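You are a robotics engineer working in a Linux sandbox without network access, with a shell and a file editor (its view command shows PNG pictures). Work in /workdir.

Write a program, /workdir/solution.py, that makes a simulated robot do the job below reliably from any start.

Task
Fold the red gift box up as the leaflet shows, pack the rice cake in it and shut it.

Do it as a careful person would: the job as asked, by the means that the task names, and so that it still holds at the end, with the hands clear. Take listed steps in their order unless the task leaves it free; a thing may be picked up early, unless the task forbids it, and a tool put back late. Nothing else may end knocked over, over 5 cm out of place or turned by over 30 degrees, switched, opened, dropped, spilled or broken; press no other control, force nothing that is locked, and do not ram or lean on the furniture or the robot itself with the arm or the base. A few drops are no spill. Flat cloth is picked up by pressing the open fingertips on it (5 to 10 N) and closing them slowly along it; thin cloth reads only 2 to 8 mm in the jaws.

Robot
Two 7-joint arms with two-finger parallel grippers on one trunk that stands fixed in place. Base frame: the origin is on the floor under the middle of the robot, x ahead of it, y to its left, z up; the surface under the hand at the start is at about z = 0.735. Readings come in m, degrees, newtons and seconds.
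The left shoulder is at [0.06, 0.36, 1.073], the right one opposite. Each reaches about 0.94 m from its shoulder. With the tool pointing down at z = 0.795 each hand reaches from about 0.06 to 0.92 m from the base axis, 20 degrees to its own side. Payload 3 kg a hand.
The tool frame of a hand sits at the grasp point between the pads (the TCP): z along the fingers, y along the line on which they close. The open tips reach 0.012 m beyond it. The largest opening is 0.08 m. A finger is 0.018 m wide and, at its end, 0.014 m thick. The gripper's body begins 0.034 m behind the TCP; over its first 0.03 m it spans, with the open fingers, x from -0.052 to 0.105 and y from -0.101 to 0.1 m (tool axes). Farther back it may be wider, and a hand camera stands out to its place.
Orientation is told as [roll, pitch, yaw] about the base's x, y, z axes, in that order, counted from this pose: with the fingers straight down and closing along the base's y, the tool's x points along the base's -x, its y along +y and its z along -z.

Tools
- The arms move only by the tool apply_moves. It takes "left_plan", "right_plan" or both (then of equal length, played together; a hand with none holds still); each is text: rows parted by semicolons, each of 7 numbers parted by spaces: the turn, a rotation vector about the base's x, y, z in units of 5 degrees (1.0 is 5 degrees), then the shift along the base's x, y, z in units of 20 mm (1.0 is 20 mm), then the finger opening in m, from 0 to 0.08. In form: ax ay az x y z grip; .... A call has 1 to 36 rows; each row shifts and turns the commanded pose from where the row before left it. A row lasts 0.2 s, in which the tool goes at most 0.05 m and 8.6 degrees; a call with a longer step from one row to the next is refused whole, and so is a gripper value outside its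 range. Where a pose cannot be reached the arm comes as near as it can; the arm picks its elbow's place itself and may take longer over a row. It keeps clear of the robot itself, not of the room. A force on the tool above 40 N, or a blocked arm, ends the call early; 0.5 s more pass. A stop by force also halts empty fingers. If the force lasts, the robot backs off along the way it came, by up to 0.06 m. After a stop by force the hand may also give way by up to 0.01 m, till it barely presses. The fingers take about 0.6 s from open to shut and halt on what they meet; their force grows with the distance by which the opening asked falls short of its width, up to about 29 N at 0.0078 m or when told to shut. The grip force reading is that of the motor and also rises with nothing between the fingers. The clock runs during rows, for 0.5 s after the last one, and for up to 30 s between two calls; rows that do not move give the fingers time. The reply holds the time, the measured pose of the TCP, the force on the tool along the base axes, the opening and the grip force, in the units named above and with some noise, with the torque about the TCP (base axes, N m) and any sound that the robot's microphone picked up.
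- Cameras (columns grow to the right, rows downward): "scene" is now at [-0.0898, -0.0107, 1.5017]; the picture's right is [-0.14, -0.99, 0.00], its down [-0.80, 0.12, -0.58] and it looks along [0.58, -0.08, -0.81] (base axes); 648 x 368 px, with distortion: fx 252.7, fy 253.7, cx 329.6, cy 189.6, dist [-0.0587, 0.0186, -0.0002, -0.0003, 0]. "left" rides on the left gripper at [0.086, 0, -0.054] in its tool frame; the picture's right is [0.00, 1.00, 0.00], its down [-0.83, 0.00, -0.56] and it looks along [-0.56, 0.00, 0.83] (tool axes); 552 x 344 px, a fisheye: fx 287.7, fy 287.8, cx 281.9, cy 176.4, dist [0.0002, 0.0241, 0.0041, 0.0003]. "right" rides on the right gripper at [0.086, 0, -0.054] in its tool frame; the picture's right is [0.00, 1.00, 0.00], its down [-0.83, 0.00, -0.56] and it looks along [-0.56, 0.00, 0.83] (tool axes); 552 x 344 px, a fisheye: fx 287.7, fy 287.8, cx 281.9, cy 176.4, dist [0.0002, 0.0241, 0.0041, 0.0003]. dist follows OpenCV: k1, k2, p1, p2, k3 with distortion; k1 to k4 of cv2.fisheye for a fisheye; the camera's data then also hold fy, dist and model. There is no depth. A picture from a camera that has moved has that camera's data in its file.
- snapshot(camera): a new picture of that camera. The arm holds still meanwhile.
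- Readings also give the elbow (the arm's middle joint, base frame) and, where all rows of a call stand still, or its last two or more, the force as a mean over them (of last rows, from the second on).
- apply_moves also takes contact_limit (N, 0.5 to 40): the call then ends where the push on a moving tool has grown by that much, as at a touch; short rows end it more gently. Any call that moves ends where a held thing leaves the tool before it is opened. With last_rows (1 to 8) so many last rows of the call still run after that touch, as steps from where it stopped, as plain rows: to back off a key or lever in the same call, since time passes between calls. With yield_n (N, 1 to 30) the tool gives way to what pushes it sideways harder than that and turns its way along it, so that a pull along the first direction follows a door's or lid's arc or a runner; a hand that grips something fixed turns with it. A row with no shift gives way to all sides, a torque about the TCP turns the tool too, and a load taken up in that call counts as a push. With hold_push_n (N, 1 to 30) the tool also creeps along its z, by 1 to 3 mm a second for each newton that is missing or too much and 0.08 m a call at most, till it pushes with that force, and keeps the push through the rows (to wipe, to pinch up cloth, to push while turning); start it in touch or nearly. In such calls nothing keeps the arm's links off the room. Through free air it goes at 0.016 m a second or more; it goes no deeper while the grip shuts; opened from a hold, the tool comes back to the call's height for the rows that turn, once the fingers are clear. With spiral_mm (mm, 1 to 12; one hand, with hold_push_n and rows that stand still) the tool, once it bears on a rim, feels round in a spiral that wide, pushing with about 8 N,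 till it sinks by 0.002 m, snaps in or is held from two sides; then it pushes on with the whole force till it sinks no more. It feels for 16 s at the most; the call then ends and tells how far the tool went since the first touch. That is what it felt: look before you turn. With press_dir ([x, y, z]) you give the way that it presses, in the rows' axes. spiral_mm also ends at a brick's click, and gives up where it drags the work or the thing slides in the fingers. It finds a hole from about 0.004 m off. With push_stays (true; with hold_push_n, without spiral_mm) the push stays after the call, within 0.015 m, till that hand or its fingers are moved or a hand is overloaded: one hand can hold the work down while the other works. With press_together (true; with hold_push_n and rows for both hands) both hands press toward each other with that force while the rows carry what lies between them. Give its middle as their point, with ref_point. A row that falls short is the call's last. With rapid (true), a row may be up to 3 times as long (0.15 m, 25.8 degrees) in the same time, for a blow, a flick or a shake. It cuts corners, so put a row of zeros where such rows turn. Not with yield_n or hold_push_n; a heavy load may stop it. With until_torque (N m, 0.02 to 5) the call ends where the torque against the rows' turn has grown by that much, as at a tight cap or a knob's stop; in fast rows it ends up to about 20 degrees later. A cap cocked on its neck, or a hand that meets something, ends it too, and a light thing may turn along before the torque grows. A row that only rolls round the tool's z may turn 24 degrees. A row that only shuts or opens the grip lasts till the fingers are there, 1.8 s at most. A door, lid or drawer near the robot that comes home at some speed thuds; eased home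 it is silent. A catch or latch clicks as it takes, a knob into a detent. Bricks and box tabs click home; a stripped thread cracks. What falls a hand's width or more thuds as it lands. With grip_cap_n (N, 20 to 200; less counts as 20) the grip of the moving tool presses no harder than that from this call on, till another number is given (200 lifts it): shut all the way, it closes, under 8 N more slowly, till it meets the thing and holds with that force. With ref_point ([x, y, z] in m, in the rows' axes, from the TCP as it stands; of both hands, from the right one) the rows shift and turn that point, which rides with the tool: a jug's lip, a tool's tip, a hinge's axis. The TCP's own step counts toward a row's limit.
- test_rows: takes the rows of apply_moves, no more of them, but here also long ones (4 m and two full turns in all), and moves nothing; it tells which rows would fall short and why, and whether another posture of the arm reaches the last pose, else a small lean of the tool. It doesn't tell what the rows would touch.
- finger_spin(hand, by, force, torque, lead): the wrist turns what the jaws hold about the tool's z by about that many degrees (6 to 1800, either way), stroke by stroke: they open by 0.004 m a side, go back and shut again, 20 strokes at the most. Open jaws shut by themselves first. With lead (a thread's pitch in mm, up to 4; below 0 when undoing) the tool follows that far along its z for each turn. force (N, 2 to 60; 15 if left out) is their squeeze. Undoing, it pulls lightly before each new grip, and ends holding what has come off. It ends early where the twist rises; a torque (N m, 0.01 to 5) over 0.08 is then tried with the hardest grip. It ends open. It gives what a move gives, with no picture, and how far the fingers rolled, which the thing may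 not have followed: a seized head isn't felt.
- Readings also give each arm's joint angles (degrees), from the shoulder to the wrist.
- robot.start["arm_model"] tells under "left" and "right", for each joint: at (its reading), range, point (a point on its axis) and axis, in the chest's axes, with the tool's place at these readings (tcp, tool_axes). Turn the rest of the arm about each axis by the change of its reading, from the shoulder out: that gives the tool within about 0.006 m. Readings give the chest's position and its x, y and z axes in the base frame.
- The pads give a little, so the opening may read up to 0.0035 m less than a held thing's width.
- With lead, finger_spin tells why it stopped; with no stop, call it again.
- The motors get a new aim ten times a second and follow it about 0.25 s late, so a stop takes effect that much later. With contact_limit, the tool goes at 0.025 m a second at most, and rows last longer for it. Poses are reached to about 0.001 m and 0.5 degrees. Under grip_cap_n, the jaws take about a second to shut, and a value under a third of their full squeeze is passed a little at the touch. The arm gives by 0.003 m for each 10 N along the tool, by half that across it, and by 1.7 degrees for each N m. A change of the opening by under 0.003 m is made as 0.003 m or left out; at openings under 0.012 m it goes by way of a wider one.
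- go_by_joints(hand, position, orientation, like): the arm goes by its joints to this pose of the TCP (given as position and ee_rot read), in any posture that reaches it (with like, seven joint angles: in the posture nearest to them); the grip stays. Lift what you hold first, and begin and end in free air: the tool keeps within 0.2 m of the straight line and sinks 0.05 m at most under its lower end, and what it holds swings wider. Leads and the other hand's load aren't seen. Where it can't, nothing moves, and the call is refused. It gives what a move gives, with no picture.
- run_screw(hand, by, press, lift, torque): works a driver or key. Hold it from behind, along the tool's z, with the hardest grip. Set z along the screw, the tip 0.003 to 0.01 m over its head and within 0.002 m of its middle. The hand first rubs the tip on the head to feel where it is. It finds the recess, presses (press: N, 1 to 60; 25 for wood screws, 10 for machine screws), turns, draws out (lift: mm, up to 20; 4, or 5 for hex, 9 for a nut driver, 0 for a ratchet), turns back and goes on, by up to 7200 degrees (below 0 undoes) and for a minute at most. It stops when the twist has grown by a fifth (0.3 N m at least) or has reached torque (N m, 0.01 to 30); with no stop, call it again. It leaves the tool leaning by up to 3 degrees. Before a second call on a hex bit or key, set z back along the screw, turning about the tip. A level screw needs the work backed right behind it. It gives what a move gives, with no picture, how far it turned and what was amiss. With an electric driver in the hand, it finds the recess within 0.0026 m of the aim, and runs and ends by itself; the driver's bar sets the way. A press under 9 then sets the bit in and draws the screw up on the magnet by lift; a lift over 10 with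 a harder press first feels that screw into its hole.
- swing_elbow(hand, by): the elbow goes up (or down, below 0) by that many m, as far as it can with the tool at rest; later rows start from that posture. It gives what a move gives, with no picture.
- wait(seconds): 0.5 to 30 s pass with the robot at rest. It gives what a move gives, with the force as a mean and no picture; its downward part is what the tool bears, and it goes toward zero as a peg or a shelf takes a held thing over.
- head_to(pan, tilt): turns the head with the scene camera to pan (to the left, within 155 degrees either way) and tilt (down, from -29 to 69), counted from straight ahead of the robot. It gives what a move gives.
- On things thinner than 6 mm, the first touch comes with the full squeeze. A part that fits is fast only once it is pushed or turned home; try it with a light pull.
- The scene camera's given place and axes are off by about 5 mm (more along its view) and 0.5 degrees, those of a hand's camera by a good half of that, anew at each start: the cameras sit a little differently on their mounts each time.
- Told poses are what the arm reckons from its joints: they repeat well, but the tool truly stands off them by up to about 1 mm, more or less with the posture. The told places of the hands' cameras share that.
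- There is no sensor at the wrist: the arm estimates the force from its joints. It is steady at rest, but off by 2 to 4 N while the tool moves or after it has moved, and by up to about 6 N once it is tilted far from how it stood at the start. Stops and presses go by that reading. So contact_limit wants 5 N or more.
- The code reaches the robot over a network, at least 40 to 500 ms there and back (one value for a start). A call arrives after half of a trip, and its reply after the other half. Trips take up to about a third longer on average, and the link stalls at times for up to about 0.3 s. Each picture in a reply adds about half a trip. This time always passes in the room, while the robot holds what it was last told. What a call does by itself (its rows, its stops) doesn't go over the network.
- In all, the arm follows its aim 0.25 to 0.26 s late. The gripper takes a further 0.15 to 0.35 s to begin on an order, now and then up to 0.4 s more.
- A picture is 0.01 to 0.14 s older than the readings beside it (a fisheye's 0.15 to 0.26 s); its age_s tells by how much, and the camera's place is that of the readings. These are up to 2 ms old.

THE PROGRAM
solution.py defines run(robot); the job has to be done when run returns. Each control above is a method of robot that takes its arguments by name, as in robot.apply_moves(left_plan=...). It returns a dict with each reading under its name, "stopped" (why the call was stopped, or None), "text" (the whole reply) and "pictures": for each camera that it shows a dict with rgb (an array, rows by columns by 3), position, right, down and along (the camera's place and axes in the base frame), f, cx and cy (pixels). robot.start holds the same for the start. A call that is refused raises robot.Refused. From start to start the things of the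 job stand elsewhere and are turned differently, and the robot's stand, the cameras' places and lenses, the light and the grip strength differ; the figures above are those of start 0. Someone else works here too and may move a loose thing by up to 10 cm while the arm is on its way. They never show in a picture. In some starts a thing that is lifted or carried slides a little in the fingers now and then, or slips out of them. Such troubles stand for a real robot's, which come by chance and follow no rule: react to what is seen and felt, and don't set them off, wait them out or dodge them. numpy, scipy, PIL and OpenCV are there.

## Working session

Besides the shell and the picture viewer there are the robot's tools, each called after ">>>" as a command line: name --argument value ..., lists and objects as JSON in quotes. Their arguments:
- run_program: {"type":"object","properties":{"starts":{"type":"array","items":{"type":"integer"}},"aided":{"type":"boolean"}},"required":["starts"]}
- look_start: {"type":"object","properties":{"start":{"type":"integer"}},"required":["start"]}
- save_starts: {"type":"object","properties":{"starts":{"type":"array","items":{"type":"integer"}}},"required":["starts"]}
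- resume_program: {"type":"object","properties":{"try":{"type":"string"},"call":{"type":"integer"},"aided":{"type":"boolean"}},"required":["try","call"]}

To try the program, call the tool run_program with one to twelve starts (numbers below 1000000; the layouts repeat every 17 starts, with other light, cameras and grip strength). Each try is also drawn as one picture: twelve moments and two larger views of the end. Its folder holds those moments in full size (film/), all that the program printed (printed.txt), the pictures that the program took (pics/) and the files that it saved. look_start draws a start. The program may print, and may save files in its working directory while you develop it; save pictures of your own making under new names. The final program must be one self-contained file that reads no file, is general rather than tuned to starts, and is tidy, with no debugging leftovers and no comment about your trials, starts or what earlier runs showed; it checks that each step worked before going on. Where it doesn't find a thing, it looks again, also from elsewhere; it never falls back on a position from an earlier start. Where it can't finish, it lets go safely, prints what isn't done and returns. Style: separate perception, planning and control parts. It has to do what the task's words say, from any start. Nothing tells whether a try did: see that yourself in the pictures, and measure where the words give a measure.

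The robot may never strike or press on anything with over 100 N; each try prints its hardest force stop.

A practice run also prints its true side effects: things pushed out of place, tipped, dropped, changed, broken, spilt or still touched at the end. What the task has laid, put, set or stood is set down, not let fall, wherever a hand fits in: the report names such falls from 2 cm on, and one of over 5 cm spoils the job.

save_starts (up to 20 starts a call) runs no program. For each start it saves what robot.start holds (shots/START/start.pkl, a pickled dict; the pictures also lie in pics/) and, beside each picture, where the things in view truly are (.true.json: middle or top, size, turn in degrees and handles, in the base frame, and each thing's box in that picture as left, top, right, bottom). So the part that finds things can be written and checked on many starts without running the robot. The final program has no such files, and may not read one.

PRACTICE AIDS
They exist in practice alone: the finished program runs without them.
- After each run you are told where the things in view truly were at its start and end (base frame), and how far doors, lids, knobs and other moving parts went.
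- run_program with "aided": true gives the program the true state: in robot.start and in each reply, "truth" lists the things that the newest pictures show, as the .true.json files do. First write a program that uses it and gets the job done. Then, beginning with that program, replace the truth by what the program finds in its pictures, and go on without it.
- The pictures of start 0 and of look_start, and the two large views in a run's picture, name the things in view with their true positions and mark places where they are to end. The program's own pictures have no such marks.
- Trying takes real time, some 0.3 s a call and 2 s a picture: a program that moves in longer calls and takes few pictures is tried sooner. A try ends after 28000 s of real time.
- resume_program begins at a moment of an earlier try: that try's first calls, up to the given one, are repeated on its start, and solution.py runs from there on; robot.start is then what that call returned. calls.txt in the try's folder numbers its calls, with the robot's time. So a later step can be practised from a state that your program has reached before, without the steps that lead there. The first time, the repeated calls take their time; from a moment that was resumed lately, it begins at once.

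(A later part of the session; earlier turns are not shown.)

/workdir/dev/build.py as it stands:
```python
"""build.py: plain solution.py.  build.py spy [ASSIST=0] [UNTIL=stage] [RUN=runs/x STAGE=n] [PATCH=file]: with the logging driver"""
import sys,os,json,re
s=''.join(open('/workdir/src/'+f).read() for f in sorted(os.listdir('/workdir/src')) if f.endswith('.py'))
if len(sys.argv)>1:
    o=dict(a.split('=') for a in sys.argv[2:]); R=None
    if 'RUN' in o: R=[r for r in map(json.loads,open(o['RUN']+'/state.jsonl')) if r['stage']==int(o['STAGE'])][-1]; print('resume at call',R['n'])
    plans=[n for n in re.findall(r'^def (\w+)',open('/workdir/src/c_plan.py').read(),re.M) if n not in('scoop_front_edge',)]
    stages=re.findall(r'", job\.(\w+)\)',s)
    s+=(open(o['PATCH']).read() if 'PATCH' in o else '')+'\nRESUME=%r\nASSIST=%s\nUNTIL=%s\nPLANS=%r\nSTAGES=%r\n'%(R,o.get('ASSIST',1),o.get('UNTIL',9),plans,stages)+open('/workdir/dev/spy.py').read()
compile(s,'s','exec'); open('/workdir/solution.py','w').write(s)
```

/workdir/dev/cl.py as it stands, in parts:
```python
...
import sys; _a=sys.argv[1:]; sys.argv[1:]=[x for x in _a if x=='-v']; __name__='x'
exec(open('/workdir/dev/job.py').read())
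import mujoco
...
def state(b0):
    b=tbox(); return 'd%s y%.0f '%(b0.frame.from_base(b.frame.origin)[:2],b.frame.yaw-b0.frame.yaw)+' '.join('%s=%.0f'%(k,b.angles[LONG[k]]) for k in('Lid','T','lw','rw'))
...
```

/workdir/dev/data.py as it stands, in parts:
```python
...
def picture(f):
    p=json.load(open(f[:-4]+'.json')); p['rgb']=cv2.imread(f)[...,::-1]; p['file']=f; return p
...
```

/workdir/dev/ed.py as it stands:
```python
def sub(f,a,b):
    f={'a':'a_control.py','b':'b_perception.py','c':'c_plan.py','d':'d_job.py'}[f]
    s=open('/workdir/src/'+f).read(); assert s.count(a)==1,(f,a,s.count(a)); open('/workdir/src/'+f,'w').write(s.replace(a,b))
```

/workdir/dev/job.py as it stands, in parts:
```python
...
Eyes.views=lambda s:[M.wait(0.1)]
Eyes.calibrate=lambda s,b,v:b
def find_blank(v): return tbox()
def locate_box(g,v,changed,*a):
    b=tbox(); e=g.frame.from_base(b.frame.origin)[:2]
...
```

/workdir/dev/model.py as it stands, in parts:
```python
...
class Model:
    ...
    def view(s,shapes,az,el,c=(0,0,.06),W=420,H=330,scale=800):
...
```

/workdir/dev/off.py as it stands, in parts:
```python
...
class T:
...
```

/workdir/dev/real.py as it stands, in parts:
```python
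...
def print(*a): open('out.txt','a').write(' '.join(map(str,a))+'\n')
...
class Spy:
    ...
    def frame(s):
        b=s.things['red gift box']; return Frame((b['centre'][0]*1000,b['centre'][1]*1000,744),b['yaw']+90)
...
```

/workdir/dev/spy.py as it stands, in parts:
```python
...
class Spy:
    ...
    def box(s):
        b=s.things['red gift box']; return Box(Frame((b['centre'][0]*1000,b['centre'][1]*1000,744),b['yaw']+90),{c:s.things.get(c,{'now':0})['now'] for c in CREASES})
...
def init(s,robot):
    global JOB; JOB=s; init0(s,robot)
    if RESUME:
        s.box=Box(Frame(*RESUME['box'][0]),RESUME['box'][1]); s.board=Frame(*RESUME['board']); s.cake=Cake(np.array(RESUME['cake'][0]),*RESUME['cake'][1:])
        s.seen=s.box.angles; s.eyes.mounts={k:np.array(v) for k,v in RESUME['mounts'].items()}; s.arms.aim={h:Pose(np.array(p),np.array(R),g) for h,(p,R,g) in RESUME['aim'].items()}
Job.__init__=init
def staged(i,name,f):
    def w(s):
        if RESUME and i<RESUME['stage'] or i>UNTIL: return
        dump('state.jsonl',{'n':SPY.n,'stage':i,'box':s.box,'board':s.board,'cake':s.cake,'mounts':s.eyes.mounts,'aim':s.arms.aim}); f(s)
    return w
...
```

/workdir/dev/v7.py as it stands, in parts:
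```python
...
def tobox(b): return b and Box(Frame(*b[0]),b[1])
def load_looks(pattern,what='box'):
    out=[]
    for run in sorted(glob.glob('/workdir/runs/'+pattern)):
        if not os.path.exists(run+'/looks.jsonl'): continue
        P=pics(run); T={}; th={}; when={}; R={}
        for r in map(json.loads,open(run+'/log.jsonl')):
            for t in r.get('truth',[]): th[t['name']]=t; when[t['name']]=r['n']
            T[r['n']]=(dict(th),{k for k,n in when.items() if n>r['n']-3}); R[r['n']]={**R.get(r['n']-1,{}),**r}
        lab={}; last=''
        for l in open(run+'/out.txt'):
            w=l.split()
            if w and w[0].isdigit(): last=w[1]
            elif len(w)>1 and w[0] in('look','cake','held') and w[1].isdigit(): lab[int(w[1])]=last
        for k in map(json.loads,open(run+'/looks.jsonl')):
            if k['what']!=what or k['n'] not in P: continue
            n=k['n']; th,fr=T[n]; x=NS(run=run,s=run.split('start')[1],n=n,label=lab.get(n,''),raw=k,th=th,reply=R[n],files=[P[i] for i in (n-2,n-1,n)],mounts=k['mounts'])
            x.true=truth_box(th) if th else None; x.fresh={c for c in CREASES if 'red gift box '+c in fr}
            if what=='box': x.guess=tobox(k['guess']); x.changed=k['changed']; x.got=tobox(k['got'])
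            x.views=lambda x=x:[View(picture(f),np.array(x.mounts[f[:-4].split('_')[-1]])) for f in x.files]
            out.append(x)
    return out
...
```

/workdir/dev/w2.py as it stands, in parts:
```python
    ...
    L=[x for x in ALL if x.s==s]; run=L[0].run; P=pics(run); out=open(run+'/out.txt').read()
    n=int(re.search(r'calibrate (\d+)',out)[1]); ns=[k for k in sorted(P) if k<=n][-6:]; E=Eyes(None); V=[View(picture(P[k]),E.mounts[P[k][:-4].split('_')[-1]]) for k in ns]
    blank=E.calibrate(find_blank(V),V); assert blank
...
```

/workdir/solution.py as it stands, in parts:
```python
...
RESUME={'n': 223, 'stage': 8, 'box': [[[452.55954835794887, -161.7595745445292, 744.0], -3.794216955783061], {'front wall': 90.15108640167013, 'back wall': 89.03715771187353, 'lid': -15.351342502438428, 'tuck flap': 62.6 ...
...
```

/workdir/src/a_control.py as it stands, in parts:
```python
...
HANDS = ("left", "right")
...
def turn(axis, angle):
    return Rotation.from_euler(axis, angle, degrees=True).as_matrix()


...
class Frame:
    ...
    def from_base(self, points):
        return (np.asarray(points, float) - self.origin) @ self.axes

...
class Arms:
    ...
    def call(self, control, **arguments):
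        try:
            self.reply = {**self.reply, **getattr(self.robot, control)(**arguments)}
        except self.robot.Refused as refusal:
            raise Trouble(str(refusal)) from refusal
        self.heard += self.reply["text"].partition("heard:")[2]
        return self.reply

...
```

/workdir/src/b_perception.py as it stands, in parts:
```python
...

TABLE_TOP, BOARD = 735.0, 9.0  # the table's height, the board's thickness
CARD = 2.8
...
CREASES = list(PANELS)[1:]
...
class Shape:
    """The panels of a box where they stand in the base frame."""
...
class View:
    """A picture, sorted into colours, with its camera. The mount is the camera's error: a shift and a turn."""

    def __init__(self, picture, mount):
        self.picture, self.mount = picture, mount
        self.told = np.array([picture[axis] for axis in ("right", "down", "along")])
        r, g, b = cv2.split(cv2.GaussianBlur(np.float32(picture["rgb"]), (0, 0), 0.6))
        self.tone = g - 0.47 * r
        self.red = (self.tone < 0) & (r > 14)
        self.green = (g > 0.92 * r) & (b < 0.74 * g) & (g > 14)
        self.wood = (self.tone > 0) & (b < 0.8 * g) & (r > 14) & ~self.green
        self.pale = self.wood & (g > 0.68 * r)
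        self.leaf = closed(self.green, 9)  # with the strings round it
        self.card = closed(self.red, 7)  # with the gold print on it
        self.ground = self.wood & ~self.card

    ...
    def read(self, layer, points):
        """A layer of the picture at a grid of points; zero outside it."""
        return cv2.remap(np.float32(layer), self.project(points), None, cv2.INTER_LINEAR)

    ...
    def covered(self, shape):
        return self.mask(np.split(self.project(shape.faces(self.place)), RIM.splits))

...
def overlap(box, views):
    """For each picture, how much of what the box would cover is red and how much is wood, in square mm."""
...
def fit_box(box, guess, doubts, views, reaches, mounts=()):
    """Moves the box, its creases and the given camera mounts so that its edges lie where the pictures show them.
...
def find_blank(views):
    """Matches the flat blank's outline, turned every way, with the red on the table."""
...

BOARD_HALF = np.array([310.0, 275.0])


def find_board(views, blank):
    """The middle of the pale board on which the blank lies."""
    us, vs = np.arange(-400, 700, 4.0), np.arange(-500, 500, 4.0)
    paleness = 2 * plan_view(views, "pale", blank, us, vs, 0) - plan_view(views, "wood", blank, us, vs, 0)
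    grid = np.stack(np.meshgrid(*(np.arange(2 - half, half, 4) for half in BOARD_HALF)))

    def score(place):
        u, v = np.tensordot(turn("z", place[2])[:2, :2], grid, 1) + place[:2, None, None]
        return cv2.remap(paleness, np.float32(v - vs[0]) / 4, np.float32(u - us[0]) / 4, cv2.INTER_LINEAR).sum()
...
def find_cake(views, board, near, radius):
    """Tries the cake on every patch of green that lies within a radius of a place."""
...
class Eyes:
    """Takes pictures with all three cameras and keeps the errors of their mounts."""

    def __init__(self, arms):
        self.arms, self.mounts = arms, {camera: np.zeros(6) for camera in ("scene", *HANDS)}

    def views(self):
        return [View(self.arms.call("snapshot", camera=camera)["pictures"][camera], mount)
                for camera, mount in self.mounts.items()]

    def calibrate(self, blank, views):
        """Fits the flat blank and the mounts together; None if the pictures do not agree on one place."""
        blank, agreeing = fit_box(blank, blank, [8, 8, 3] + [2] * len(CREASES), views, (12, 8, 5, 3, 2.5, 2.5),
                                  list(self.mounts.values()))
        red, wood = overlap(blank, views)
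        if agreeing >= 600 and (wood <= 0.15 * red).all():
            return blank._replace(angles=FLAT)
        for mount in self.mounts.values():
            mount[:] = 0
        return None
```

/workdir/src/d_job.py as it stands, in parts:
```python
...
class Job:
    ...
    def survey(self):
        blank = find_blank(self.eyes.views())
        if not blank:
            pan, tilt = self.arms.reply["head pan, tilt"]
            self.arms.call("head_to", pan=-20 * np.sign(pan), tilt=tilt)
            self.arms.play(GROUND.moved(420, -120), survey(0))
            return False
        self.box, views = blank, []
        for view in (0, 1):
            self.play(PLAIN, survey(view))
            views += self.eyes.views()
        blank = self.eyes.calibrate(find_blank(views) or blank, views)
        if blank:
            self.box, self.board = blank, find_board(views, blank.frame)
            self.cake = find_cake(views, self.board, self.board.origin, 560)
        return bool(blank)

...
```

```bash
cd /workdir && cp -r src dev/src_bak9 && python3 - <<'E'
exec(open('/workdir/dev/ed.py').read())
sub('b','''    """A picture, sorted into colours, with its camera. The mount is the camera's error: a shift and a turn."""

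    def __init__(self, picture, mount):
        self.picture, self.mount = picture, mount
        self.told = np.array([picture[axis] for axis in ("right", "down", "along")])
        r, g, b = cv2.split(cv2.GaussianBlur(np.float32(picture["rgb"]), (0, 0), 0.6))
''','''    """A picture, sorted into colours, with its camera's errors: a shift and a turn of the mount, a colour cast."""

    def __init__(self, picture, mount, cast=1):
        self.picture, self.mount, self.cast = picture, mount, cast
        self.told = np.array([picture[axis] for axis in ("right", "down", "along")])
        r, g, b = cv2.split(cv2.GaussianBlur(np.float32(picture["rgb"] / cast), (0, 0), 0.6))
''')
sub('b','''BOARD_HALF = np.array([310.0, 275.0])

''','''BOARD_HALF = np.array([310.0, 275.0])
BOARD_TINT = np.array([1, 0.79, 0.54])


def board_tints(view, blank):
    """Red, green and blue, as shares of red, of the yellowish pixels round the blank."""
    near, far = (cv2.dilate(view.covered(Shape(blank)), np.ones((size, size))) for size in (9, 25))
    r, g, b = colours = cv2.blur(np.float32(view.picture["rgb"]), (3, 3))[far > near].T
    return (colours / np.maximum(r, 1)).T[(r > 40) & (g > 0.62 * r) & (g < r) & (b < 0.9 * g)]

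''')
sub('b','''    """Takes pictures with all three cameras and keeps the errors of their mounts."""

    def __init__(self, arms):
        self.arms, self.mounts = arms, {camera: np.zeros(6) for camera in ("scene", *HANDS)}

    def views(self):
        return [View(self.arms.call("snapshot", camera=camera)["pictures"][camera], mount)
                for camera, mount in self.mounts.items()]
''','''    """Takes pictures with all three cameras and keeps their errors."""

    def __init__(self, arms):
        self.arms = arms
        self.mounts = {camera: np.zeros(6) for camera in CAMERAS}
        self.casts = {camera: np.ones(3) for camera in CAMERAS}

    def views(self):
        return [View(self.arms.call("snapshot", camera=camera)["pictures"][camera], self.mounts[camera],
                     self.casts[camera]) for camera in CAMERAS]

    def balance(self, blank, views):
        """Takes each camera's colour cast from the board round the blank, and sorts the pictures anew."""
        for cast in self.casts.values():
            tints = np.vstack([board_tints(view, blank) for view in views if view.cast is cast])
            if len(tints) > 300:
                cast[:] = np.median(tints, 0) / BOARD_TINT
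        return [View(view.picture, view.mount, view.cast) for view in views]
''')
sub('b','''TABLE_TOP, BOARD = 735.0''','''CAMERAS = ("scene", *HANDS)
TABLE_TOP, BOARD = 735.0''')
sub('d','''        blank = self.eyes.calibrate(find_blank(views) or blank, views)
''','''        views = self.eyes.balance(find_blank(views) or blank, views)
        blank = self.eyes.calibrate(find_blank(views) or blank, views)
''')
E
cat dev/off.py | head -30; cat dev/pic.py | head -40
cat > dev/c8.py <<'E'
exec(open('/workdir/dev/v7.py').read().split("if __name__")[0])
import sys
seen=set(); np.set_printoptions(precision=2,suppress=True,linewidth=200)
for run in sorted(glob.glob('/workdir/runs/'+sys.argv[1]),reverse=True):
    fs=sorted(glob.glob(run+'/pics/*.png'))
    fs=[f for f in fs if not os.path.basename(f).startswith('000')][:9]
    if len(fs)<9 or not fs[0].endswith('scene.png') or int(os.path.basename(fs[8])[:3])>22: continue
    st=run.split('start')[1]
    if st in seen: continue
    seen.add(st); out=[]
    for bal in (0,1):
        E=Eyes(None); cam=lambda f:f[:-4].split('_')[-1]
        V=[View(picture(f),E.mounts[cam(f)],E.casts[cam(f)]) for f in fs[3:9]]
        b=find_blank(V)
        if bal: V=E.balance(b,V); b=find_blank(V)
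        bl,ag=fit_box(b,b,[8,8,3]+[2]*len(CREASES),V,(12,8,5,3,2.5,2.5),list(E.mounts.values()))
        red,wood=overlap(bl,V); bd=find_board(V,bl.frame); ck=find_cake(V,bd,bd.origin,560)
        out.append('%4d w/r %.2f bd %s %4.1f cake %s'%(ag,(wood/(red+1)).max(),np.round(bl.frame.from_base(bd.origin)[:2]),bd.yaw-bl.frame.yaw,ck and np.round(ck.centre[:2])))
    print(st.rjust(4),' | '.join(out),*[c[1:] for c in E.casts.values()],flush=True)
E
export OMP_NUM_THREADS=1 OPENBLAS_NUM_THREADS=1; time python3 dev/c8.py '09*'
```

```text
import sys,time,pickle,os; sys.path.insert(0,'/workdir/dev')
from model import Model,LONG
import numpy as np
np.set_printoptions(precision=0,suppress=True,linewidth=200)
for f in sorted(os.listdir('/workdir/src')):
    if f.endswith('.py'): exec(compile(open('/workdir/src/'+f).read(),f,'exec'))
SH={'red gift box '+v:k for k,v in LONG.items()}
def truth_frame(reply):
    b=[t for t in reply['truth'] if t['name']=='red gift box'][0]
    return Frame((b['centre'][0]*1000,b['centre'][1]*1000,744),b['yaw']+90)
def angles(reply): return {SH[t['name']]:t['now'] for t in reply['truth'] if t['name'] in SH}
class T:
    def __init__(s,start,verbose=True,**kw):
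        s.r=Model(start,**kw); s.a=Arms(s.r); s.f0=s.f=truth_frame(s.a.reply); s.pics=[]; s.verbose=verbose; s.start=start; s.flags={}; s.tot={}; s.errs=''
        def wrap(am):
            def w(**k):
                r=am(**k)
                for k,v in s.r.log.items(): s.acc[k]=(min if k[0]=='!' and 'reach' not in k else max)(s.acc.get(k,v),v)
                return r
            return w
        s.r.apply_moves=wrap(s.r.apply_moves); s.r.go_by_joints=wrap(s.r.go_by_joints); s.r.swing_elbow=wrap(s.r.swing_elbow); s.acc={}
    def now(s,f): return s.a.aimed(f)
    def angles(s): return angles(s.a.reply)
    def cake(s): return [t for t in s.a.reply['truth'] if t['name']=='rice cake'][0]
    def loc(s): s.f=truth_frame(s.a.reply)
    def do(s,plan,*args,side=1,film=None,views=((90,8),(35,35)),each=False,**kw):
        f=s.f.mirrored(side); beats=plan(s.now(f),*args) if 'now' in plan.__code__.co_varnames[:1] else plan(*args)
        cuts=list(range(len(beats)+1)) if each is True else [0,*(each or []),len(beats)]
        for i,j in zip(cuts,cuts[1:]):
            bs=beats[i:j]
"""map a call number of a spy run to its picture files"""
import json,glob
def pics(run):
    files=sorted(f for f in glob.glob(run+'/pics/*.png') if '/000_' not in f); k=0; out={}
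    for r in map(json.loads,open(run+'/log.jsonl')):
        if r['call']=='snapshot' and k<len(files): out[r['n']]=files[k]; k+=1
    return out
 645 1483 w/r 0.10 bd [183.   2.]  0.0 cake [620. 241.] | 1472 w/r 0.09 bd [183.   2.]  0.0 cake [619. 241.] [1.02 1.01] [0.99 0.99] [0.98 0.98]
 644 1269 w/r 0.08 bd [181.   0.]  0.0 cake [507. 111.] | 1409 w/r 0.09 bd [183.   2.]  0.0 cake [507. 111.] [1.   1.04] [1.04 1.11] [1.04 1.12]
 642 1156 w/r 0.07 bd [181.   2.]  0.0 cake [524. 124.] | 1379 w/r 0.07 bd [183.   2.]  0.0 cake [524. 126.] [1.04 1.08] [1.05 1.1 ] [1.06 1.12]
 639 1280 w/r 0.07 bd [183.   2.]  0.0 cake [509. 108.] | 1397 w/r 0.06 bd [183.   2.]  0.0 cake [509. 108.] [1.01 1.01] [1.05 1.09] [1.05 1.07]
 637  400 w/r 0.01 bd [175.   2.] -0.5 cake [484. 213.] | 1402 w/r 0.09 bd [183.   2.]  0.0 cake [483. 212.] [1.09 1.24] [1.11 1.26] [1.08 1.21]
 636 1090 w/r 0.10 bd [181.   2.]  0.0 cake [570. 119.] | 1333 w/r 0.08 bd [183.   2.]  0.0 cake [570. 120.] [1.06 1.1 ] [1.07 1.14] [1.06 1.15]
 634 1187 w/r 0.08 bd [183.  -0.]  0.0 cake [603. 140.] | 1387 w/r 0.08 bd [183.   2.]  0.0 cake [604. 140.] [1.04 1.08] [1.06 1.11] [1.02 1.06]
 633 1351 w/r 0.08 bd [183.   0.]  0.0 cake [487. 135.] | 1444 w/r 0.08 bd [183.   2.]  0.0 cake [487. 135.] [1.05 1.11] [1.03 1.08] [1.02 1.1 ]
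 632 1056 w/r 0.10 bd [181.   2.]  0.0 cake [551.  28.] | 1334 w/r 0.09 bd [183.   2.]  0.0 cake [551.  28.] [1.06 1.1 ] [1.06 1.1 ] [1.07 1.14]
 631 1366 w/r 0.11 bd [183.   2.]  0.0 cake [545. 252.] | 1463 w/r 0.09 bd [183.   2.]  0.0 cake [545. 251.] [1.07 1.08] [1.02 0.99] [1.02 1.  ]
 630 1428 w/r 0.07 bd [183.   2.]  0.0 cake [561. 225.] | 1491 w/r 0.07 bd [183.   2.]  0.0 cake [562. 226.] [1.04 1.08] [1.03 1.07] [1.03 1.09]
 629 1349 w/r 0.08 bd [183.   2.]  0.0 cake [489.  80.] | 1412 w/r 0.07 bd [183.   2.]  0.0 cake [488.  80.] [1.05 1.09] [1.02 1.07] [1.01 1.09]
 626 1477 w/r 0.06 bd [183.   2.]  0.0 cake [548. 181.] | 1461 w/r 0.06 bd [183.   2.]  0.0 cake [547. 181.] [0.98 0.97] [1.01 1.03] [0.97 0.97]
 623 1420 w/r 0.06 bd [183.   2.]  0.0 cake [596. 116.] | 1469 w/r 0.06 bd [183.   2.]  0.0 cake [596. 117.] [0.99 0.98] [1.02 1.06] [1.02 1.04]
 621 1507 w/r 0.05 bd [185.   2.]  0.0 cake [555. 108.] | 1467 w/r 0.07 bd [183.   2.]  0.0 cake [554. 109.] [0.93 0.87] [0.95 0.9 ] [0.93 0.89]
 619 1410 w/r 0.09 bd [183.   2.]  0.0 cake [569. 118.] | 1383 w/r 0.09 bd [183.   2.]  0.0 cake [570. 118.] [0.99 0.95] [0.97 0.92] [1.01 0.98]
 617 1512 w/r 0.08 bd [183.   2.]  0.0 cake [603. 140.] | 1434 w/r 0.08 bd [183.   2.]  0.0 cake [603. 140.] [0.99 0.93] [0.94 0.87] [0.98 0.95]
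 613 1197 w/r 0.08 bd [181.   2.]  0.0 cake [561. 226.] | 1401 w/r 0.08 bd [183.   2.]  0.0 cake [561. 226.] [1.01 1.03] [1.06 1.12] [1.06 1.12]
 612 1509 w/r 0.07 bd [183.   2.]  0.0 cake [488.  82.] | 1459 w/r 0.07 bd [183.   2.]  0.0 cake [488.  82.] [0.99 1.01] [0.9  0.88] [0.97 0.97]
 525 1390 w/r 0.07 bd [183.   2.]  0.0 cake [505. 110.] | 1377 w/r 0.07 bd [183.   2.]  0.0 cake [505. 110.] [0.98 0.96] [0.98 0.96] [0.99 0.99]
 513 1531 w/r 0.06 bd [183.   2.]  0.0 cake [547.  29.] | 1467 w/r 0.07 bd [183.   2.]  0.0 cake [548.  28.] [0.93 0.89] [0.94 0.9 ] [0.94 0.9 ]
 512 1499 w/r 0.06 bd [183.   2.]  0.0 cake [543. 253.] | 1491 w/r 0.06 bd [183.   2.]  0.0 cake [543. 252.] [1.01 0.97] [1.   0.96] [0.98 0.91]
 510 1515 w/r 0.06 bd [183.   2.]  0.0 cake [488.  81.] | 1472 w/r 0.06 bd [183.   2.]  0.0 cake [488.  81.] [0.99 0.98] [0.95 0.91] [0.96 0.92]
 308 1514 w/r 0.06 bd [183.   2.]  0.0 cake [544. 252.] | 1479 w/r 0.06 bd [183.   2.]  0.0 cake [545. 252.] [1.   0.99] [0.94 0.91] [0.96 0.97]
 526 1533 w/r 0.07 bd [183.   2.]  0.0 cake [620. 243.] | 1445 w/r 0.07 bd [183.   2.]  0.0 cake [619. 243.] [1.   0.98] [0.95 0.93] [0.94 0.91]
 523 1406 w/r 0.07 bd [183.   2.]  0.0 cake [523. 123.] | 1441 w/r 0.07 bd [183.   2.]  0.0 cake [524. 124.] [1.01 0.97] [1.03 1.02] [1.02 1.  ]
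 522 1369 w/r 0.08 bd [183.   2.]  0.0 cake [479. 179.] | 1425 w/r 0.08 bd [183.   2.]  0.0 cake [478. 179.] [1.01 0.99] [1.01 0.97] [1.05 1.04]
 520 1026 w/r 0.11 bd [177.   2.] -0.5 cake [509. 107.] | 1366 w/r 0.10 bd [181.   2.]  0.0 cake [510. 108.] [1.04 1.07] [1.13 1.24] [1.02 0.96]
 518 1289 w/r 0.11 bd [183.   0.]  0.0 cake [487. 211.] | 1450 w/r 0.09 bd [183.   0.]  0.0 cake [487. 212.] [1.07 1.09] [1.08 1.13] [1.   1.02]
 517 1425 w/r 0.08 bd [183.   2.]  0.0 cake [569. 120.] | 1438 w/r 0.08 bd [183.   2.]  0.0 cake [569. 120.] [0.99 1.02] [1.02 1.06] [0.99 0.99]
 516 1347 w/r 0.07 bd [183.   2.]  0.0 cake [545.  95.] | 1413 w/r 0.06 bd [183.   2.]  0.0 cake [545.  94.] [1.05 1.07] [1.01 1.04] [1.01 1.07]
 514 1454 w/r 0.05 bd [183.   2.]  0.0 cake [484. 137.] | 1427 w/r 0.06 bd [183.   2.]  0.0 cake [483. 136.] [0.98 1.01] [0.95 0.96] [0.99 1.  ]
real	1m1.260s
user	1m0.899s
sys	0m0.212s
```

```bash
cd /workdir && python3 - <<'E'
import re
def rep(f,a,b):
    s=open(f).read(); assert a in s,(f,a); open(f,'w').write(s.replace(a,b))
rep('dev/v7.py',"def load_looks(","""CASTS={}
def casts_of(run):
    if run not in CASTS:
        E=Eyes(None); cam=lambda f:f[:-4].split('_')[-1]
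        fs=[f for f in sorted(glob.glob(run+'/pics/*.png')) if not os.path.basename(f).startswith('000')][3:9]
        st=[json.loads(l) for l in open(run+'/state.jsonl')] if os.path.exists(run+'/state.jsonl') else []
        if st and 'casts' in st[-1] and st[-1]['stage']>0: E.casts={k:np.array(v) for k,v in st[-1]['casts'].items()}
        elif st and st[0]['stage']==0 and len(fs)==6:
            V=[View(picture(f),E.mounts[cam(f)],E.casts[cam(f)]) for f in fs]; b=find_blank(V)
            if b: E.balance(b,V)
        CASTS[run]=E.casts
    return CASTS[run]
def load_looks(""")
rep('dev/v7.py',"np.array(x.mounts[f[:-4].split('_')[-1]])) for f in x.files]","np.array(x.mounts[f[:-4].split('_')[-1]]),casts_of(x.run)[f[:-4].split('_')[-1]]) for f in x.files]")
rep('dev/w2.py',"E.mounts[P[k][:-4].split('_')[-1]]) for k in ns]","E.mounts[P[k][:-4].split('_')[-1]],casts_of(run)[P[k][:-4].split('_')[-1]]) for k in ns]")
rep('dev/spy.py',"'mounts':s.eyes.mounts,'aim':s.arms.aim}","'mounts':s.eyes.mounts,'casts':s.eyes.casts,'aim':s.arms.aim}")
rep('dev/spy.py',"s.seen=s.box.angles; ","s.seen=s.box.angles; s.eyes.casts={k:np.array(v) for k,v in RESUME['casts'].items()}; ")
rep('dev/build.py',"print('resume at call',R['n'])\n","""print('resume at call',R['n'])
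    if R and 'casts' not in R:
        G={'__name__':'x'}; exec(open('/workdir/dev/v7.py').read(),G); R['casts']={k:v.tolist() for k,v in G['casts_of'](os.path.abspath(o['RUN'])).items()}
""")
rep('dev/job.py',"Eyes.calibrate=lambda s,b,v:b\n","Eyes.calibrate=lambda s,b,v:b\nEyes.balance=lambda s,b,v:v\n")
E
grep -n "Eyes\." dev/cl.py dev/st.py dev/c6.py | head; export OMP_NUM_THREADS=1 OPENBLAS_NUM_THREADS=1
(time python3 dev/w2.py '092*' 629,630,631,632,633 > /tmp/w2a.txt 2>&1 &) ; time python3 dev/w2.py '092*' 634,636,639,642,644,645 > /tmp/w2b.txt 2>&1; sleep 5; cat /tmp/w2a.txt /tmp/w2b.txt
```

```text
629 cal [-0.2 -1.4  0. ] 630 cal [-0.1  0.4  0.2] 631 cal [-0.2  0.2 -0.1] 631 228 take_wings+wings_in+ ['Lid'] got [-0.4  0.7 -0.6] Lid+5 | guess [ 31.8 -15.7   3.2] Lid+31 rw+16
631 233 take_wings+wings_in+ ['Lid'] got [-0.3  0.6 -0.5] Lid+6 rw+16 | guess [26.6 11.9  7.4] Lid+27 rw+16
632 cal [ 0.   0.2 -0.7] 633 cal [-0.4 -0.8 -0.7] 633 224 take_wings+wings_in+ ['Lid'] got [ 1.   0.2 -0.6] Lid+5 | guess [  4.9 -10.9  -1.5] Lid+12
SHUT WRONG 633 236
SHUT WRONG 633 245
161 mean [-0.3 -0.2 -0.2  1.  -0.3  1.   0.7  0.9] rms [0.8 0.8 0.4 1.6 1.2 1.8 1.9 1.1] max [ 2.6  2.1  1.2  4.6  3.5  6.3 10.9  2.9]
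634 cal [ 0.8 -0.5  0.4] 636 cal [ 0.2 -0.2 -0.4] 639 cal [-1.2 -1.3  0.4] 642 cal [ 0.6 -0.1  0.5] 644 cal [ 1.   0.6 -0.2] 645 cal [ 0.1 -0.  -0.5] 194 mean [ 0.3 -0.2  0.   0.8 -0.2  0.8  0.7  1. ] rms [1.1 0.8 0.5 1.3 1.1 1.4 1.8 1. ] max [ 2.7  2.1  1.5  4.4  3.5  4.3 10.1  2.7]
real	2m50.013s
user	2m47.126s
sys	0m0.710s

real	3m24.149s
user	3m20.798s
sys	0m0.910s
```

```bash
cd /workdir && export OMP_NUM_THREADS=1 OPENBLAS_NUM_THREADS=1; time python3 dev/d1.py; grep -n "" runs/092_start633/out.txt | tail -32 | cut -c1-230
```

```text
48
092 633 n236 true 54/-0 got 91 gold 0.27 green [3260. 1014.    0.] up 0/0 244/1001 616/1628 0.33 0.24
092 633 n245 true 54/3 got 94 gold 0.21 green [2873.  113.    0.] up 0/0 469/1639 636/1686 0.33 0.29
46 [0.34 0.   0.   0.  ] [0.37 0.   0.   0.  ] [0.4  0.   0.38 0.  ]
093 633 n310 true 91/88 got 88 gold 0.36 green [0. 0. 0.] up 1972/3417 0/1 0/1770
091 623 n240 true 92/88 got 92 gold 0.37 green [0. 0. 0.] up 0/0 0/1700 33/1716
091 617 n231 true 91/88 got 91 gold 0.38 green [0. 0. 0.] up 0/2 0/1725 8/1682
091 621 n240 true 92/88 got 93 gold 0.34 green [0. 0. 0.] up 0/0 0/1668 5/1704
103:186 park t=413 d[-0.  1.] y0 t0 |  | l[ 2. -1.  1.] g80.0/0 r[-0.  0.  0.] g40.0/0 
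104:187 park~ t=416 d[-0.  1.] y0 t0 |  | l[ 3. -3.  1.] g40.0/0 r[-2. -2.  1.] g40.0/0 
105:    look 190 0.5s guess[ 0. -1. -0.] got[ 0. -1. -0.]  
106:    inside True [ 8.  1. 25.] 
107:194 take_lid~ t=428 d[-0.  1.] y0 t0 |  | l[ 0. -2.  1.] g40.0/0 r[-3. -3.  1.] g2.8/32 
108:195 set_lid~ t=431 d[3. 2.] y-1 t1 | Lid=-6 cake[-96. -76.  26.] y82 t97 | l[-0. -3.  0.] g40.0/0 r[-2. -1. -1.] g2.8/32 
109:    look 198 1.0s guess[-3. -2.  1.] got[-1. -2.  0.]  
110:199 fold_tuck t=440 d[-0.  1.] y-0 t1 | T=66 cake[-96. -77.  26.] y82 t97 | l[ 1. -1. -1.] g76.0/0 r[-1. -2. -1.] g2.8/33 
111:    look 202 0.8s guess[ 0. -1.  0.] got[1. 1. 0.]  
112:204 take_side_wall t=450 d[-1.  0.] y-0 t1 |  cake[-96. -76.  26.] y82 t97 | l[ 2. -3. -0.] g9.6/32 r[-2. -2. -1.] g2.8/32 HOP
113:205 let_go_lid~ t=452 d[-1.  0.] y-0 t0 | Lid=-11 cake[-96. -76.  25.] y82 t96 | l[-0. -2.  1.] g9.6/32 r[-3. -1.  1.] g39.8/0 
114:    look 208 0.9s guess[ 1. -0.  0.] got[ 0. -0. -0.]  
115:211 fold_wing t=467 d[-0.  0.] y1 t0 | Lid=-18 rw=70 | l[ 2. -3. -0.] g9.6/32 r[-3. -1.  0.] g59.8/0 HOP
116:    look 214 1.3s guess[ 0. -0. -1.] got[ 0.  0. -1.]  
117:215 park t=472 d[-0. -0.] y1 t0 |  | l[ 2. -3. -0.] g9.6/32 r[-2.  1.  2.] g39.8/0 
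118:216 leave_side~ t=476 d[-0. -0.] y1 t0 |  | l[ 2. -0. -0.] g39.6/0 r[-1. -1.  2.] g39.8/0 
119:    look 219 1.1s guess[ 0.  0. -1.] got[ 0. -1. -1.]  
120:221 take_wings+wings_in+crease_lid t=491 d[-9. 11.] y2 t0 | Lid=23 lw=83 rw=82 cake[-102.  -66.   25.] y83 t96 | l[ 2. -3. -2.] g34.6/0 r[-2. -1.  1.] g34.8/0 
121:    look 224 1.3s guess[  5. -11.  -2.] got[ 1.  0. -1.]  
122:225 hold_wall_top~ t=500 d[1. 2.] y1 t0 | Lid=28 T=70 lt=92 li=88 rw=85 rt=95 ri=85 cake[-101.  -64.   25.] y83 t96 | l[ 1. -2.  1.] g34.6/0 r[-8. -0. 28.] g39.8/0 
123:    look 228 0.5s guess[ 2. -2. -1.] got[-0.  1. -0.] rt-14 ri+12 
124:231 take_ridge+lower_lid+tuck_in+press_lid~ t=521 d[48. -5.] y-10 t0 | Lid=68 T=-5 lw=88 rw=89 ro=90 cake[-70. -74.  25.] y76 t96 | l[ 1. -3.  0.] g31.4/1 r[ 5. -5. 14.] g40.8/3 STOP stopped in row 17 (left hand): the held thi
125:232 park t=523 d[49. -6.] y-10 t0 |  | l[-1. -1.  3.] g31.2/0 r[-1.  0.  2.] g39.8/0 
126:233 park~ t=525 d[47. -5.] y-11 t0 | Lid=54 T=-0 cake[-72. -74.  25.] y75 t96 | l[ 1. -2. -1.] g40.2/0 r[-2. -1.  1.] g39.8/0 
127:    look 236 0.7s guess[-47.  -4.  11.] got[-0. -1. -1.] Lid+36 T+85 
128:    down True
129:240 press_lid_home~ t=536 d[11. -2.] y-3 t0 | Lid=61 T=3 cake[-63. -79.  25.] y70 t96 | l[ 1. -2. -0.] g0.0/23 r[-2. -1.  0.] g39.8/0 
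130:241 park t=538 d[11. -2.] y-3 t0 |  | l[ 0. -2. -1.] g0.0/22 r[ 1. -1.  0.] g39.8/0 
131:242 park~ t=540 d[11. -2.] y-3 t0 | Lid=54 | l[ 0. -2. -0.] g40.0/0 r[-1. -2.  1.] g39.8/0 
132:    look 245 1.2s guess[-11.   2.   3.] got[ 0. -1. -1.] Lid+39 T+81 
133:    down True
134:The box is folded, packed and shut.
real	0m13.019s
user	0m12.534s
sys	0m0.376s
```

```bash
cd /workdir && for s in 629 630 631 632 634 636 639 642 644 645; do echo "== $s"; grep -E "take_wings|hold_wall_top|take_ridge|press_lid_home" runs/092_start$s/out.txt | sed -e 's/cake\[[^]]*\] y[-0-9]* t[0-9]*//' | cut -c1-250; done; grep -n "STOP" runs/092_start6{29,31,30}/out.txt | cut -c1-330
```

```text
== 629
231 take_wings+wings_in+crease_lid t=430 d[-5.  5.] y-0 t0 | Lid=31 lw=86 rw=86  | l[-1.  0. -1.] g34.6/0 r[-1. -1. -1.] g34.9/0 HOP
235 hold_wall_top~ t=437 d[6. 3.] y3 t0 | Lid=40  | l[-2. -0.  0.] g34.6/0 r[-1. -0. 22.] g39.6/0 
241 take_ridge+lower_lid+tuck_in+press_lid~ t=455 d[ 3. -1.] y-0 t0 | Lid=91 T=88 lw=89 rw=89  | l[-1. -0.  1.] g30.1/0 r[-0.  2. 19.] g39.8/0 STOP stopped in row 14 (left hand): the held thing left the tool; the commanded pose is now the measured on
250 press_lid_home~ t=468 d[1. 1.] y0 t0 |  | l[-0. -0.  1.] g0.0/16 r[ 0.  1. -0.] g39.9/0 
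== 630
236 take_wings+wings_in+crease_lid t=456 d[-5. 12.] y1 t0 | B=91 Lid=23 lw=83 rw=84  | l[-1.  1.  0.] g34.5/0 r[-1.  1.  1.] g35.0/0 
240 hold_wall_top~ t=463 d[15.  7.] y3 t0 | Lid=40 lw=88 lt=94 li=86 rw=88  | l[ 0.  1. -1.] g34.5/0 r[-2.  1. 11.] g39.5/0 
247 take_ridge+lower_lid+tuck_in+press_lid~ t=485 d[3. 0.] y-1 t0 | Lid=92 T=88  | l[ 0.  1. -2.] g31.2/0 r[ 1.  1. 11.] g40.0/1 STOP stopped in row 12 (left hand): the force on the tool passed its limit at 43 N (the readings are from after the STOP 
256 press_lid_home~ t=499 d[0. 1.] y0 t0 |  | l[ 0.  1. -2.] g0.0/21 r[-1.  0.  1.] g40.0/0 
== 631
225 take_wings+wings_in+crease_lid t=481 d[-35.  17.] y-3 t0 | Lid=4  | l[-0.  1.  1.] g34.9/0 r[ 2. -0.  1.] g34.9/0 
230 take_wings+wings_in+crease_lid t=493 d[-41.  -9.] y-2 t0 | Lid=8  | l[-2.  2.  1.] g34.9/0 r[2. 1. 0.] g34.9/0 HOP
234 take_wings+wings_in+crease_lid t=506 d[-3.  2.] y0 t0 | Lid=33 lw=87 rw=87  | l[-2.  2.  2.] g34.9/0 r[ 2. -0.  1.] g34.9/0 
238 hold_wall_top~ t=515 d[5. 1.] y3 t0 | Lid=41  | l[-2.  2.  1.] g34.9/0 r[-1. -3. 26.] g39.9/1 
244 take_ridge+lower_lid+tuck_in+press_lid~ t=534 d[ 1. -0.] y1 t0 | Lid=92 T=88 rw=89  | l[-1. -1.  1.] g31.4/0 r[-1. -1. 25.] g39.8/1 STOP stopped in row 11 (left hand): the held thing left the tool; the commanded pose is now the measured one
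254 press_lid_home~ t=552 d[ 0. -1.] y0 t0 |  | l[-0.  1.  0.] g0.0/30 r[ 1. -1.  1.] g39.8/0 
== 632
230 take_wings+wings_in+crease_lid t=430 d[-8.  1.] y1 t0 | Lid=32 lw=87 rw=86  | l[-1.  2. -1.] g34.7/0 r[-1.  2. -1.] g34.7/0 HOP
234 hold_wall_top~ t=437 d[5. 0.] y2 t0 | Lid=41  | l[-1.  1. -1.] g34.7/0 r[-3.  0. 19.] g40.2/1 
241 take_ridge+lower_lid+tuck_in+press_lid~ t=458 d[2. 0.] y2 t0 | F=90 Lid=91 T=88 lw=89 rw=89  | l[-1.  1.  0.] g30.8/0 r[ 0.  2. 23.] g39.8/0 STOP stopped in row 9 (left hand): the held thing left the tool; the commanded pose is now the measured o
250 press_lid_home~ t=471 d[-0. -1.] y0 t0 |  | l[-1. -0. -1.] g0.0/26 r[-1.  2. -1.] g39.8/0 
== 634
225 take_wings+wings_in+crease_lid t=419 d[-14.  -4.] y5 t0 | B=91 Lid=31 lw=86 rw=86  | l[-3. -0. -4.] g34.5/0 r[ 0.  3. -1.] g34.8/0 HOP
229 hold_wall_top~ t=426 d[4. 3.] y3 t0 | Lid=40  | l[-3.  1. -1.] g34.5/0 r[-4.  0. 15.] g39.9/0 
234 take_ridge+lower_lid+tuck_in+press_lid~ t=442 d[12. -0.] y-6 t0 | Lid=91 T=88 lw=89 rw=89  | l[-3.  1. -1.] g31.2/0 r[-0. -0. 11.] g39.9/0 
243 press_lid_home~ t=455 d[0. 2.] y0 t0 |  | l[-3.  1. -0.] g0.0/24 r[0. 1. 0.] g39.9/0 
== 636
249 take_wings+wings_in+crease_lid t=519 d[-6.  3.] y1 t0 | Lid=34 T=62 lw=87 rw=87  | l[1. 2. 1.] g34.8/0 r[-0.  2. -0.] g34.8/0 
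253 hold_wall_top~ t=528 d[1. 1.] y1 t0 | Lid=41  | l[ 0. -1. -1.] g34.8/0 r[-5. -0. 18.] g40.0/0 
259 take_ridge+lower_lid+tuck_in+press_lid~ t=548 d[1. 1.] y0 t0 | Lid=91 T=89  | l[1. 1. 1.] g31.6/0 r[ 1.  1. 15.] g39.7/0 STOP stopped in row 6 (left hand): the held thing left the tool; the commanded pose is now the measured one
268 press_lid_home~ t=566 d[-0.  0.] y0 t0 |  | l[-0.  0.  0.] g0.0/28 r[-1.  1. -1.] g39.7/0 
== 639
221 take_wings+wings_in+crease_lid t=413 d[-10.  -1.] y-1 t0 | B=91 Lid=32 lw=87 rw=87  | l[-0. -0.  0.] g34.8/0 r[2. 0. 0.] g34.9/0 HOP
225 hold_wall_top~ t=420 d[5. 1.] y2 t0 | Lid=41  | l[0. 0. 1.] g34.8/0 r[ 0. -1. 19.] g39.9/0 
231 take_ridge+lower_lid+tuck_in+press_lid~ t=438 d[2. 1.] y-0 t0 | Lid=91 T=88 lw=89 rw=89  | l[-0.  0. -1.] g30.3/0 r[-0. -3. 18.] g39.9/0 STOP stopped in row 11 (left hand): the held thing left the tool; the commanded pose is now the measured one
240 press_lid_home~ t=452 d[2. 0.] y-0 t0 |  | l[-0. -0. -1.] g0.0/20 r[ 3.  1. -0.] g39.9/0 
== 642
230 take_wings+wings_in+crease_lid t=518 d[-10.  -3.] y-1 t0 | B=91 Lid=32 lw=87 rw=86  | l[ 1. -0. -1.] g34.7/0 r[-0. -1. -1.] g34.9/0 HOP
234 hold_wall_top~ t=526 d[5. 9.] y3 t0 | Lid=41  | l[-1.  0. -0.] g34.7/0 r[-2. -1.  9.] g40.0/1 
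241 take_ridge+lower_lid+tuck_in+press_lid~ t=550 d[12. -1.] y-5 t0 | Lid=91 T=88 lw=89 rw=89  | l[ 0. -1. -2.] g30.1/0 r[1. 0. 4.] g40.2/1 STOP stopped in row 6 (left hand): the held thing left the tool; the commanded pose is now the measured one ST
250 press_lid_home~ t=567 d[-0. -0.] y-0 t0 |  | l[ 0. -0. -1.] g0.0/19 r[ 1. -0.  0.] g39.9/0 
== 644
233 take_wings+wings_in+crease_lid t=434 d[-7. -4.] y-0 t0 | B=91 Lid=33 lw=87 rw=87  | l[-1.  0.  2.] g34.7/0 r[1. 0. 0.] g34.7/0 HOP
237 hold_wall_top~ t=441 d[ 3. -1.] y2 t0 | F=90 Lid=41 rw=89  | l[-2.  0.  3.] g34.7/0 r[-1. -2. 17.] g40.2/1 
243 take_ridge+lower_lid+tuck_in+press_lid~ t=460 d[ 1. -1.] y-0 t0 | Lid=92 T=88 lw=89  | l[-3.  1.  2.] g29.6/0 r[ 3. -1. 19.] g39.8/0 STOP stopped in row 7 (left hand): the held thing left the tool; the commanded pose is now the measured one
252 press_lid_home~ t=472 d[-1. -1.] y0 t0 |  | l[-2.  0.  1.] g0.0/28 r[ 1. -1.  1.] g39.8/0 
== 645
224 take_wings+wings_in+crease_lid t=445 d[-7.  5.] y-0 t0 | B=91 Lid=33 lw=87 rw=87  | l[ 1. -1. -2.] g34.7/0 r[-1.  0. -2.] g34.8/0 
228 hold_wall_top~ t=453 d[3. 1.] y2 t0 | Lid=41  | l[ 1. -1. -1.] g34.7/0 r[-5. -0. 18.] g40.0/1 
234 take_ridge+lower_lid+tuck_in+press_lid~ t=472 d[0. 0.] y0 t0 | Lid=92 T=88 lw=89 rw=89 | l[-0. -2. -2.] g30.9/0 r[-1. -1. 17.] g39.4/0 STOP stopped in row 12 (left hand): the held thing left the tool; the commanded pose is now the measured one
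243 press_lid_home~ t=486 d[0. 1.] y0 t0 |  | l[-1. -2. -2.] g0.0/33 r[-2.  0. -2.] g39.8/0 
runs/092_start629/out.txt:68:132 press_side+squeeze_side t=238 d[ 5. -1.] y0 t0 | B=88 lt=94 rt=90 ri=90 | l[ 0.  2. 14.] g0.0/17 r[-2. -8. 21.] g9.5/10 heard: click STOP stopped in row 8 (right hand): the force on the tool passed its limit at 40 N (the readings are from after the
runs/092_start629/out.txt:130:241 take_ridge+lower_lid+tuck_in+press_lid~ t=455 d[ 3. -1.] y-0 t0 | Lid=91 T=88 lw=89 rw=89 cake[-112.  -72.   25.] y88 t96 | l[-1. -0.  1.] g30.1/0 r[-0.  2. 19.] g39.8/0 STOP stopped in row 14 (left hand): the held thing left the tool; the commanded pose is now the measured one
runs/092_start631/out.txt:132:244 take_ridge+lower_lid+tuck_in+press_lid~ t=534 d[ 1. -0.] y1 t0 | Lid=92 T=88 rw=89 cake[-155. -123.   25.] y79 t94 | l[-1. -1.  1.] g31.4/0 r[-1. -1. 25.] g39.8/1 STOP stopped in row 11 (left hand): the held thing left the tool; the commanded pose is now the measured one
runs/092_start631/out.txt:133:246 park t=539 d[0. 0.] y1 t0 |  cake[-152. -123.   25.] y80 t83 | l[-1.  2.  1.] g31.4/0 r[1. 1. 1.] g39.8/0 STOP stopped in row 1 (right hand): the force on the tool passed its limit at 42 N (the readings are from after the
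runs/092_start630/out.txt:135:247 take_ridge+lower_lid+tuck_in+press_lid~ t=485 d[3. 0.] y-1 t0 | Lid=92 T=88 cake[-119.  -60.   23.] y90 t0 | l[ 0.  1. -2.] g31.2/0 r[ 1.  1. 11.] g40.0/1 STOP stopped in row 12 (left hand): the force on the tool passed its limit at 43 N (the readings are from after the STOP stopped in row 12 (l
```

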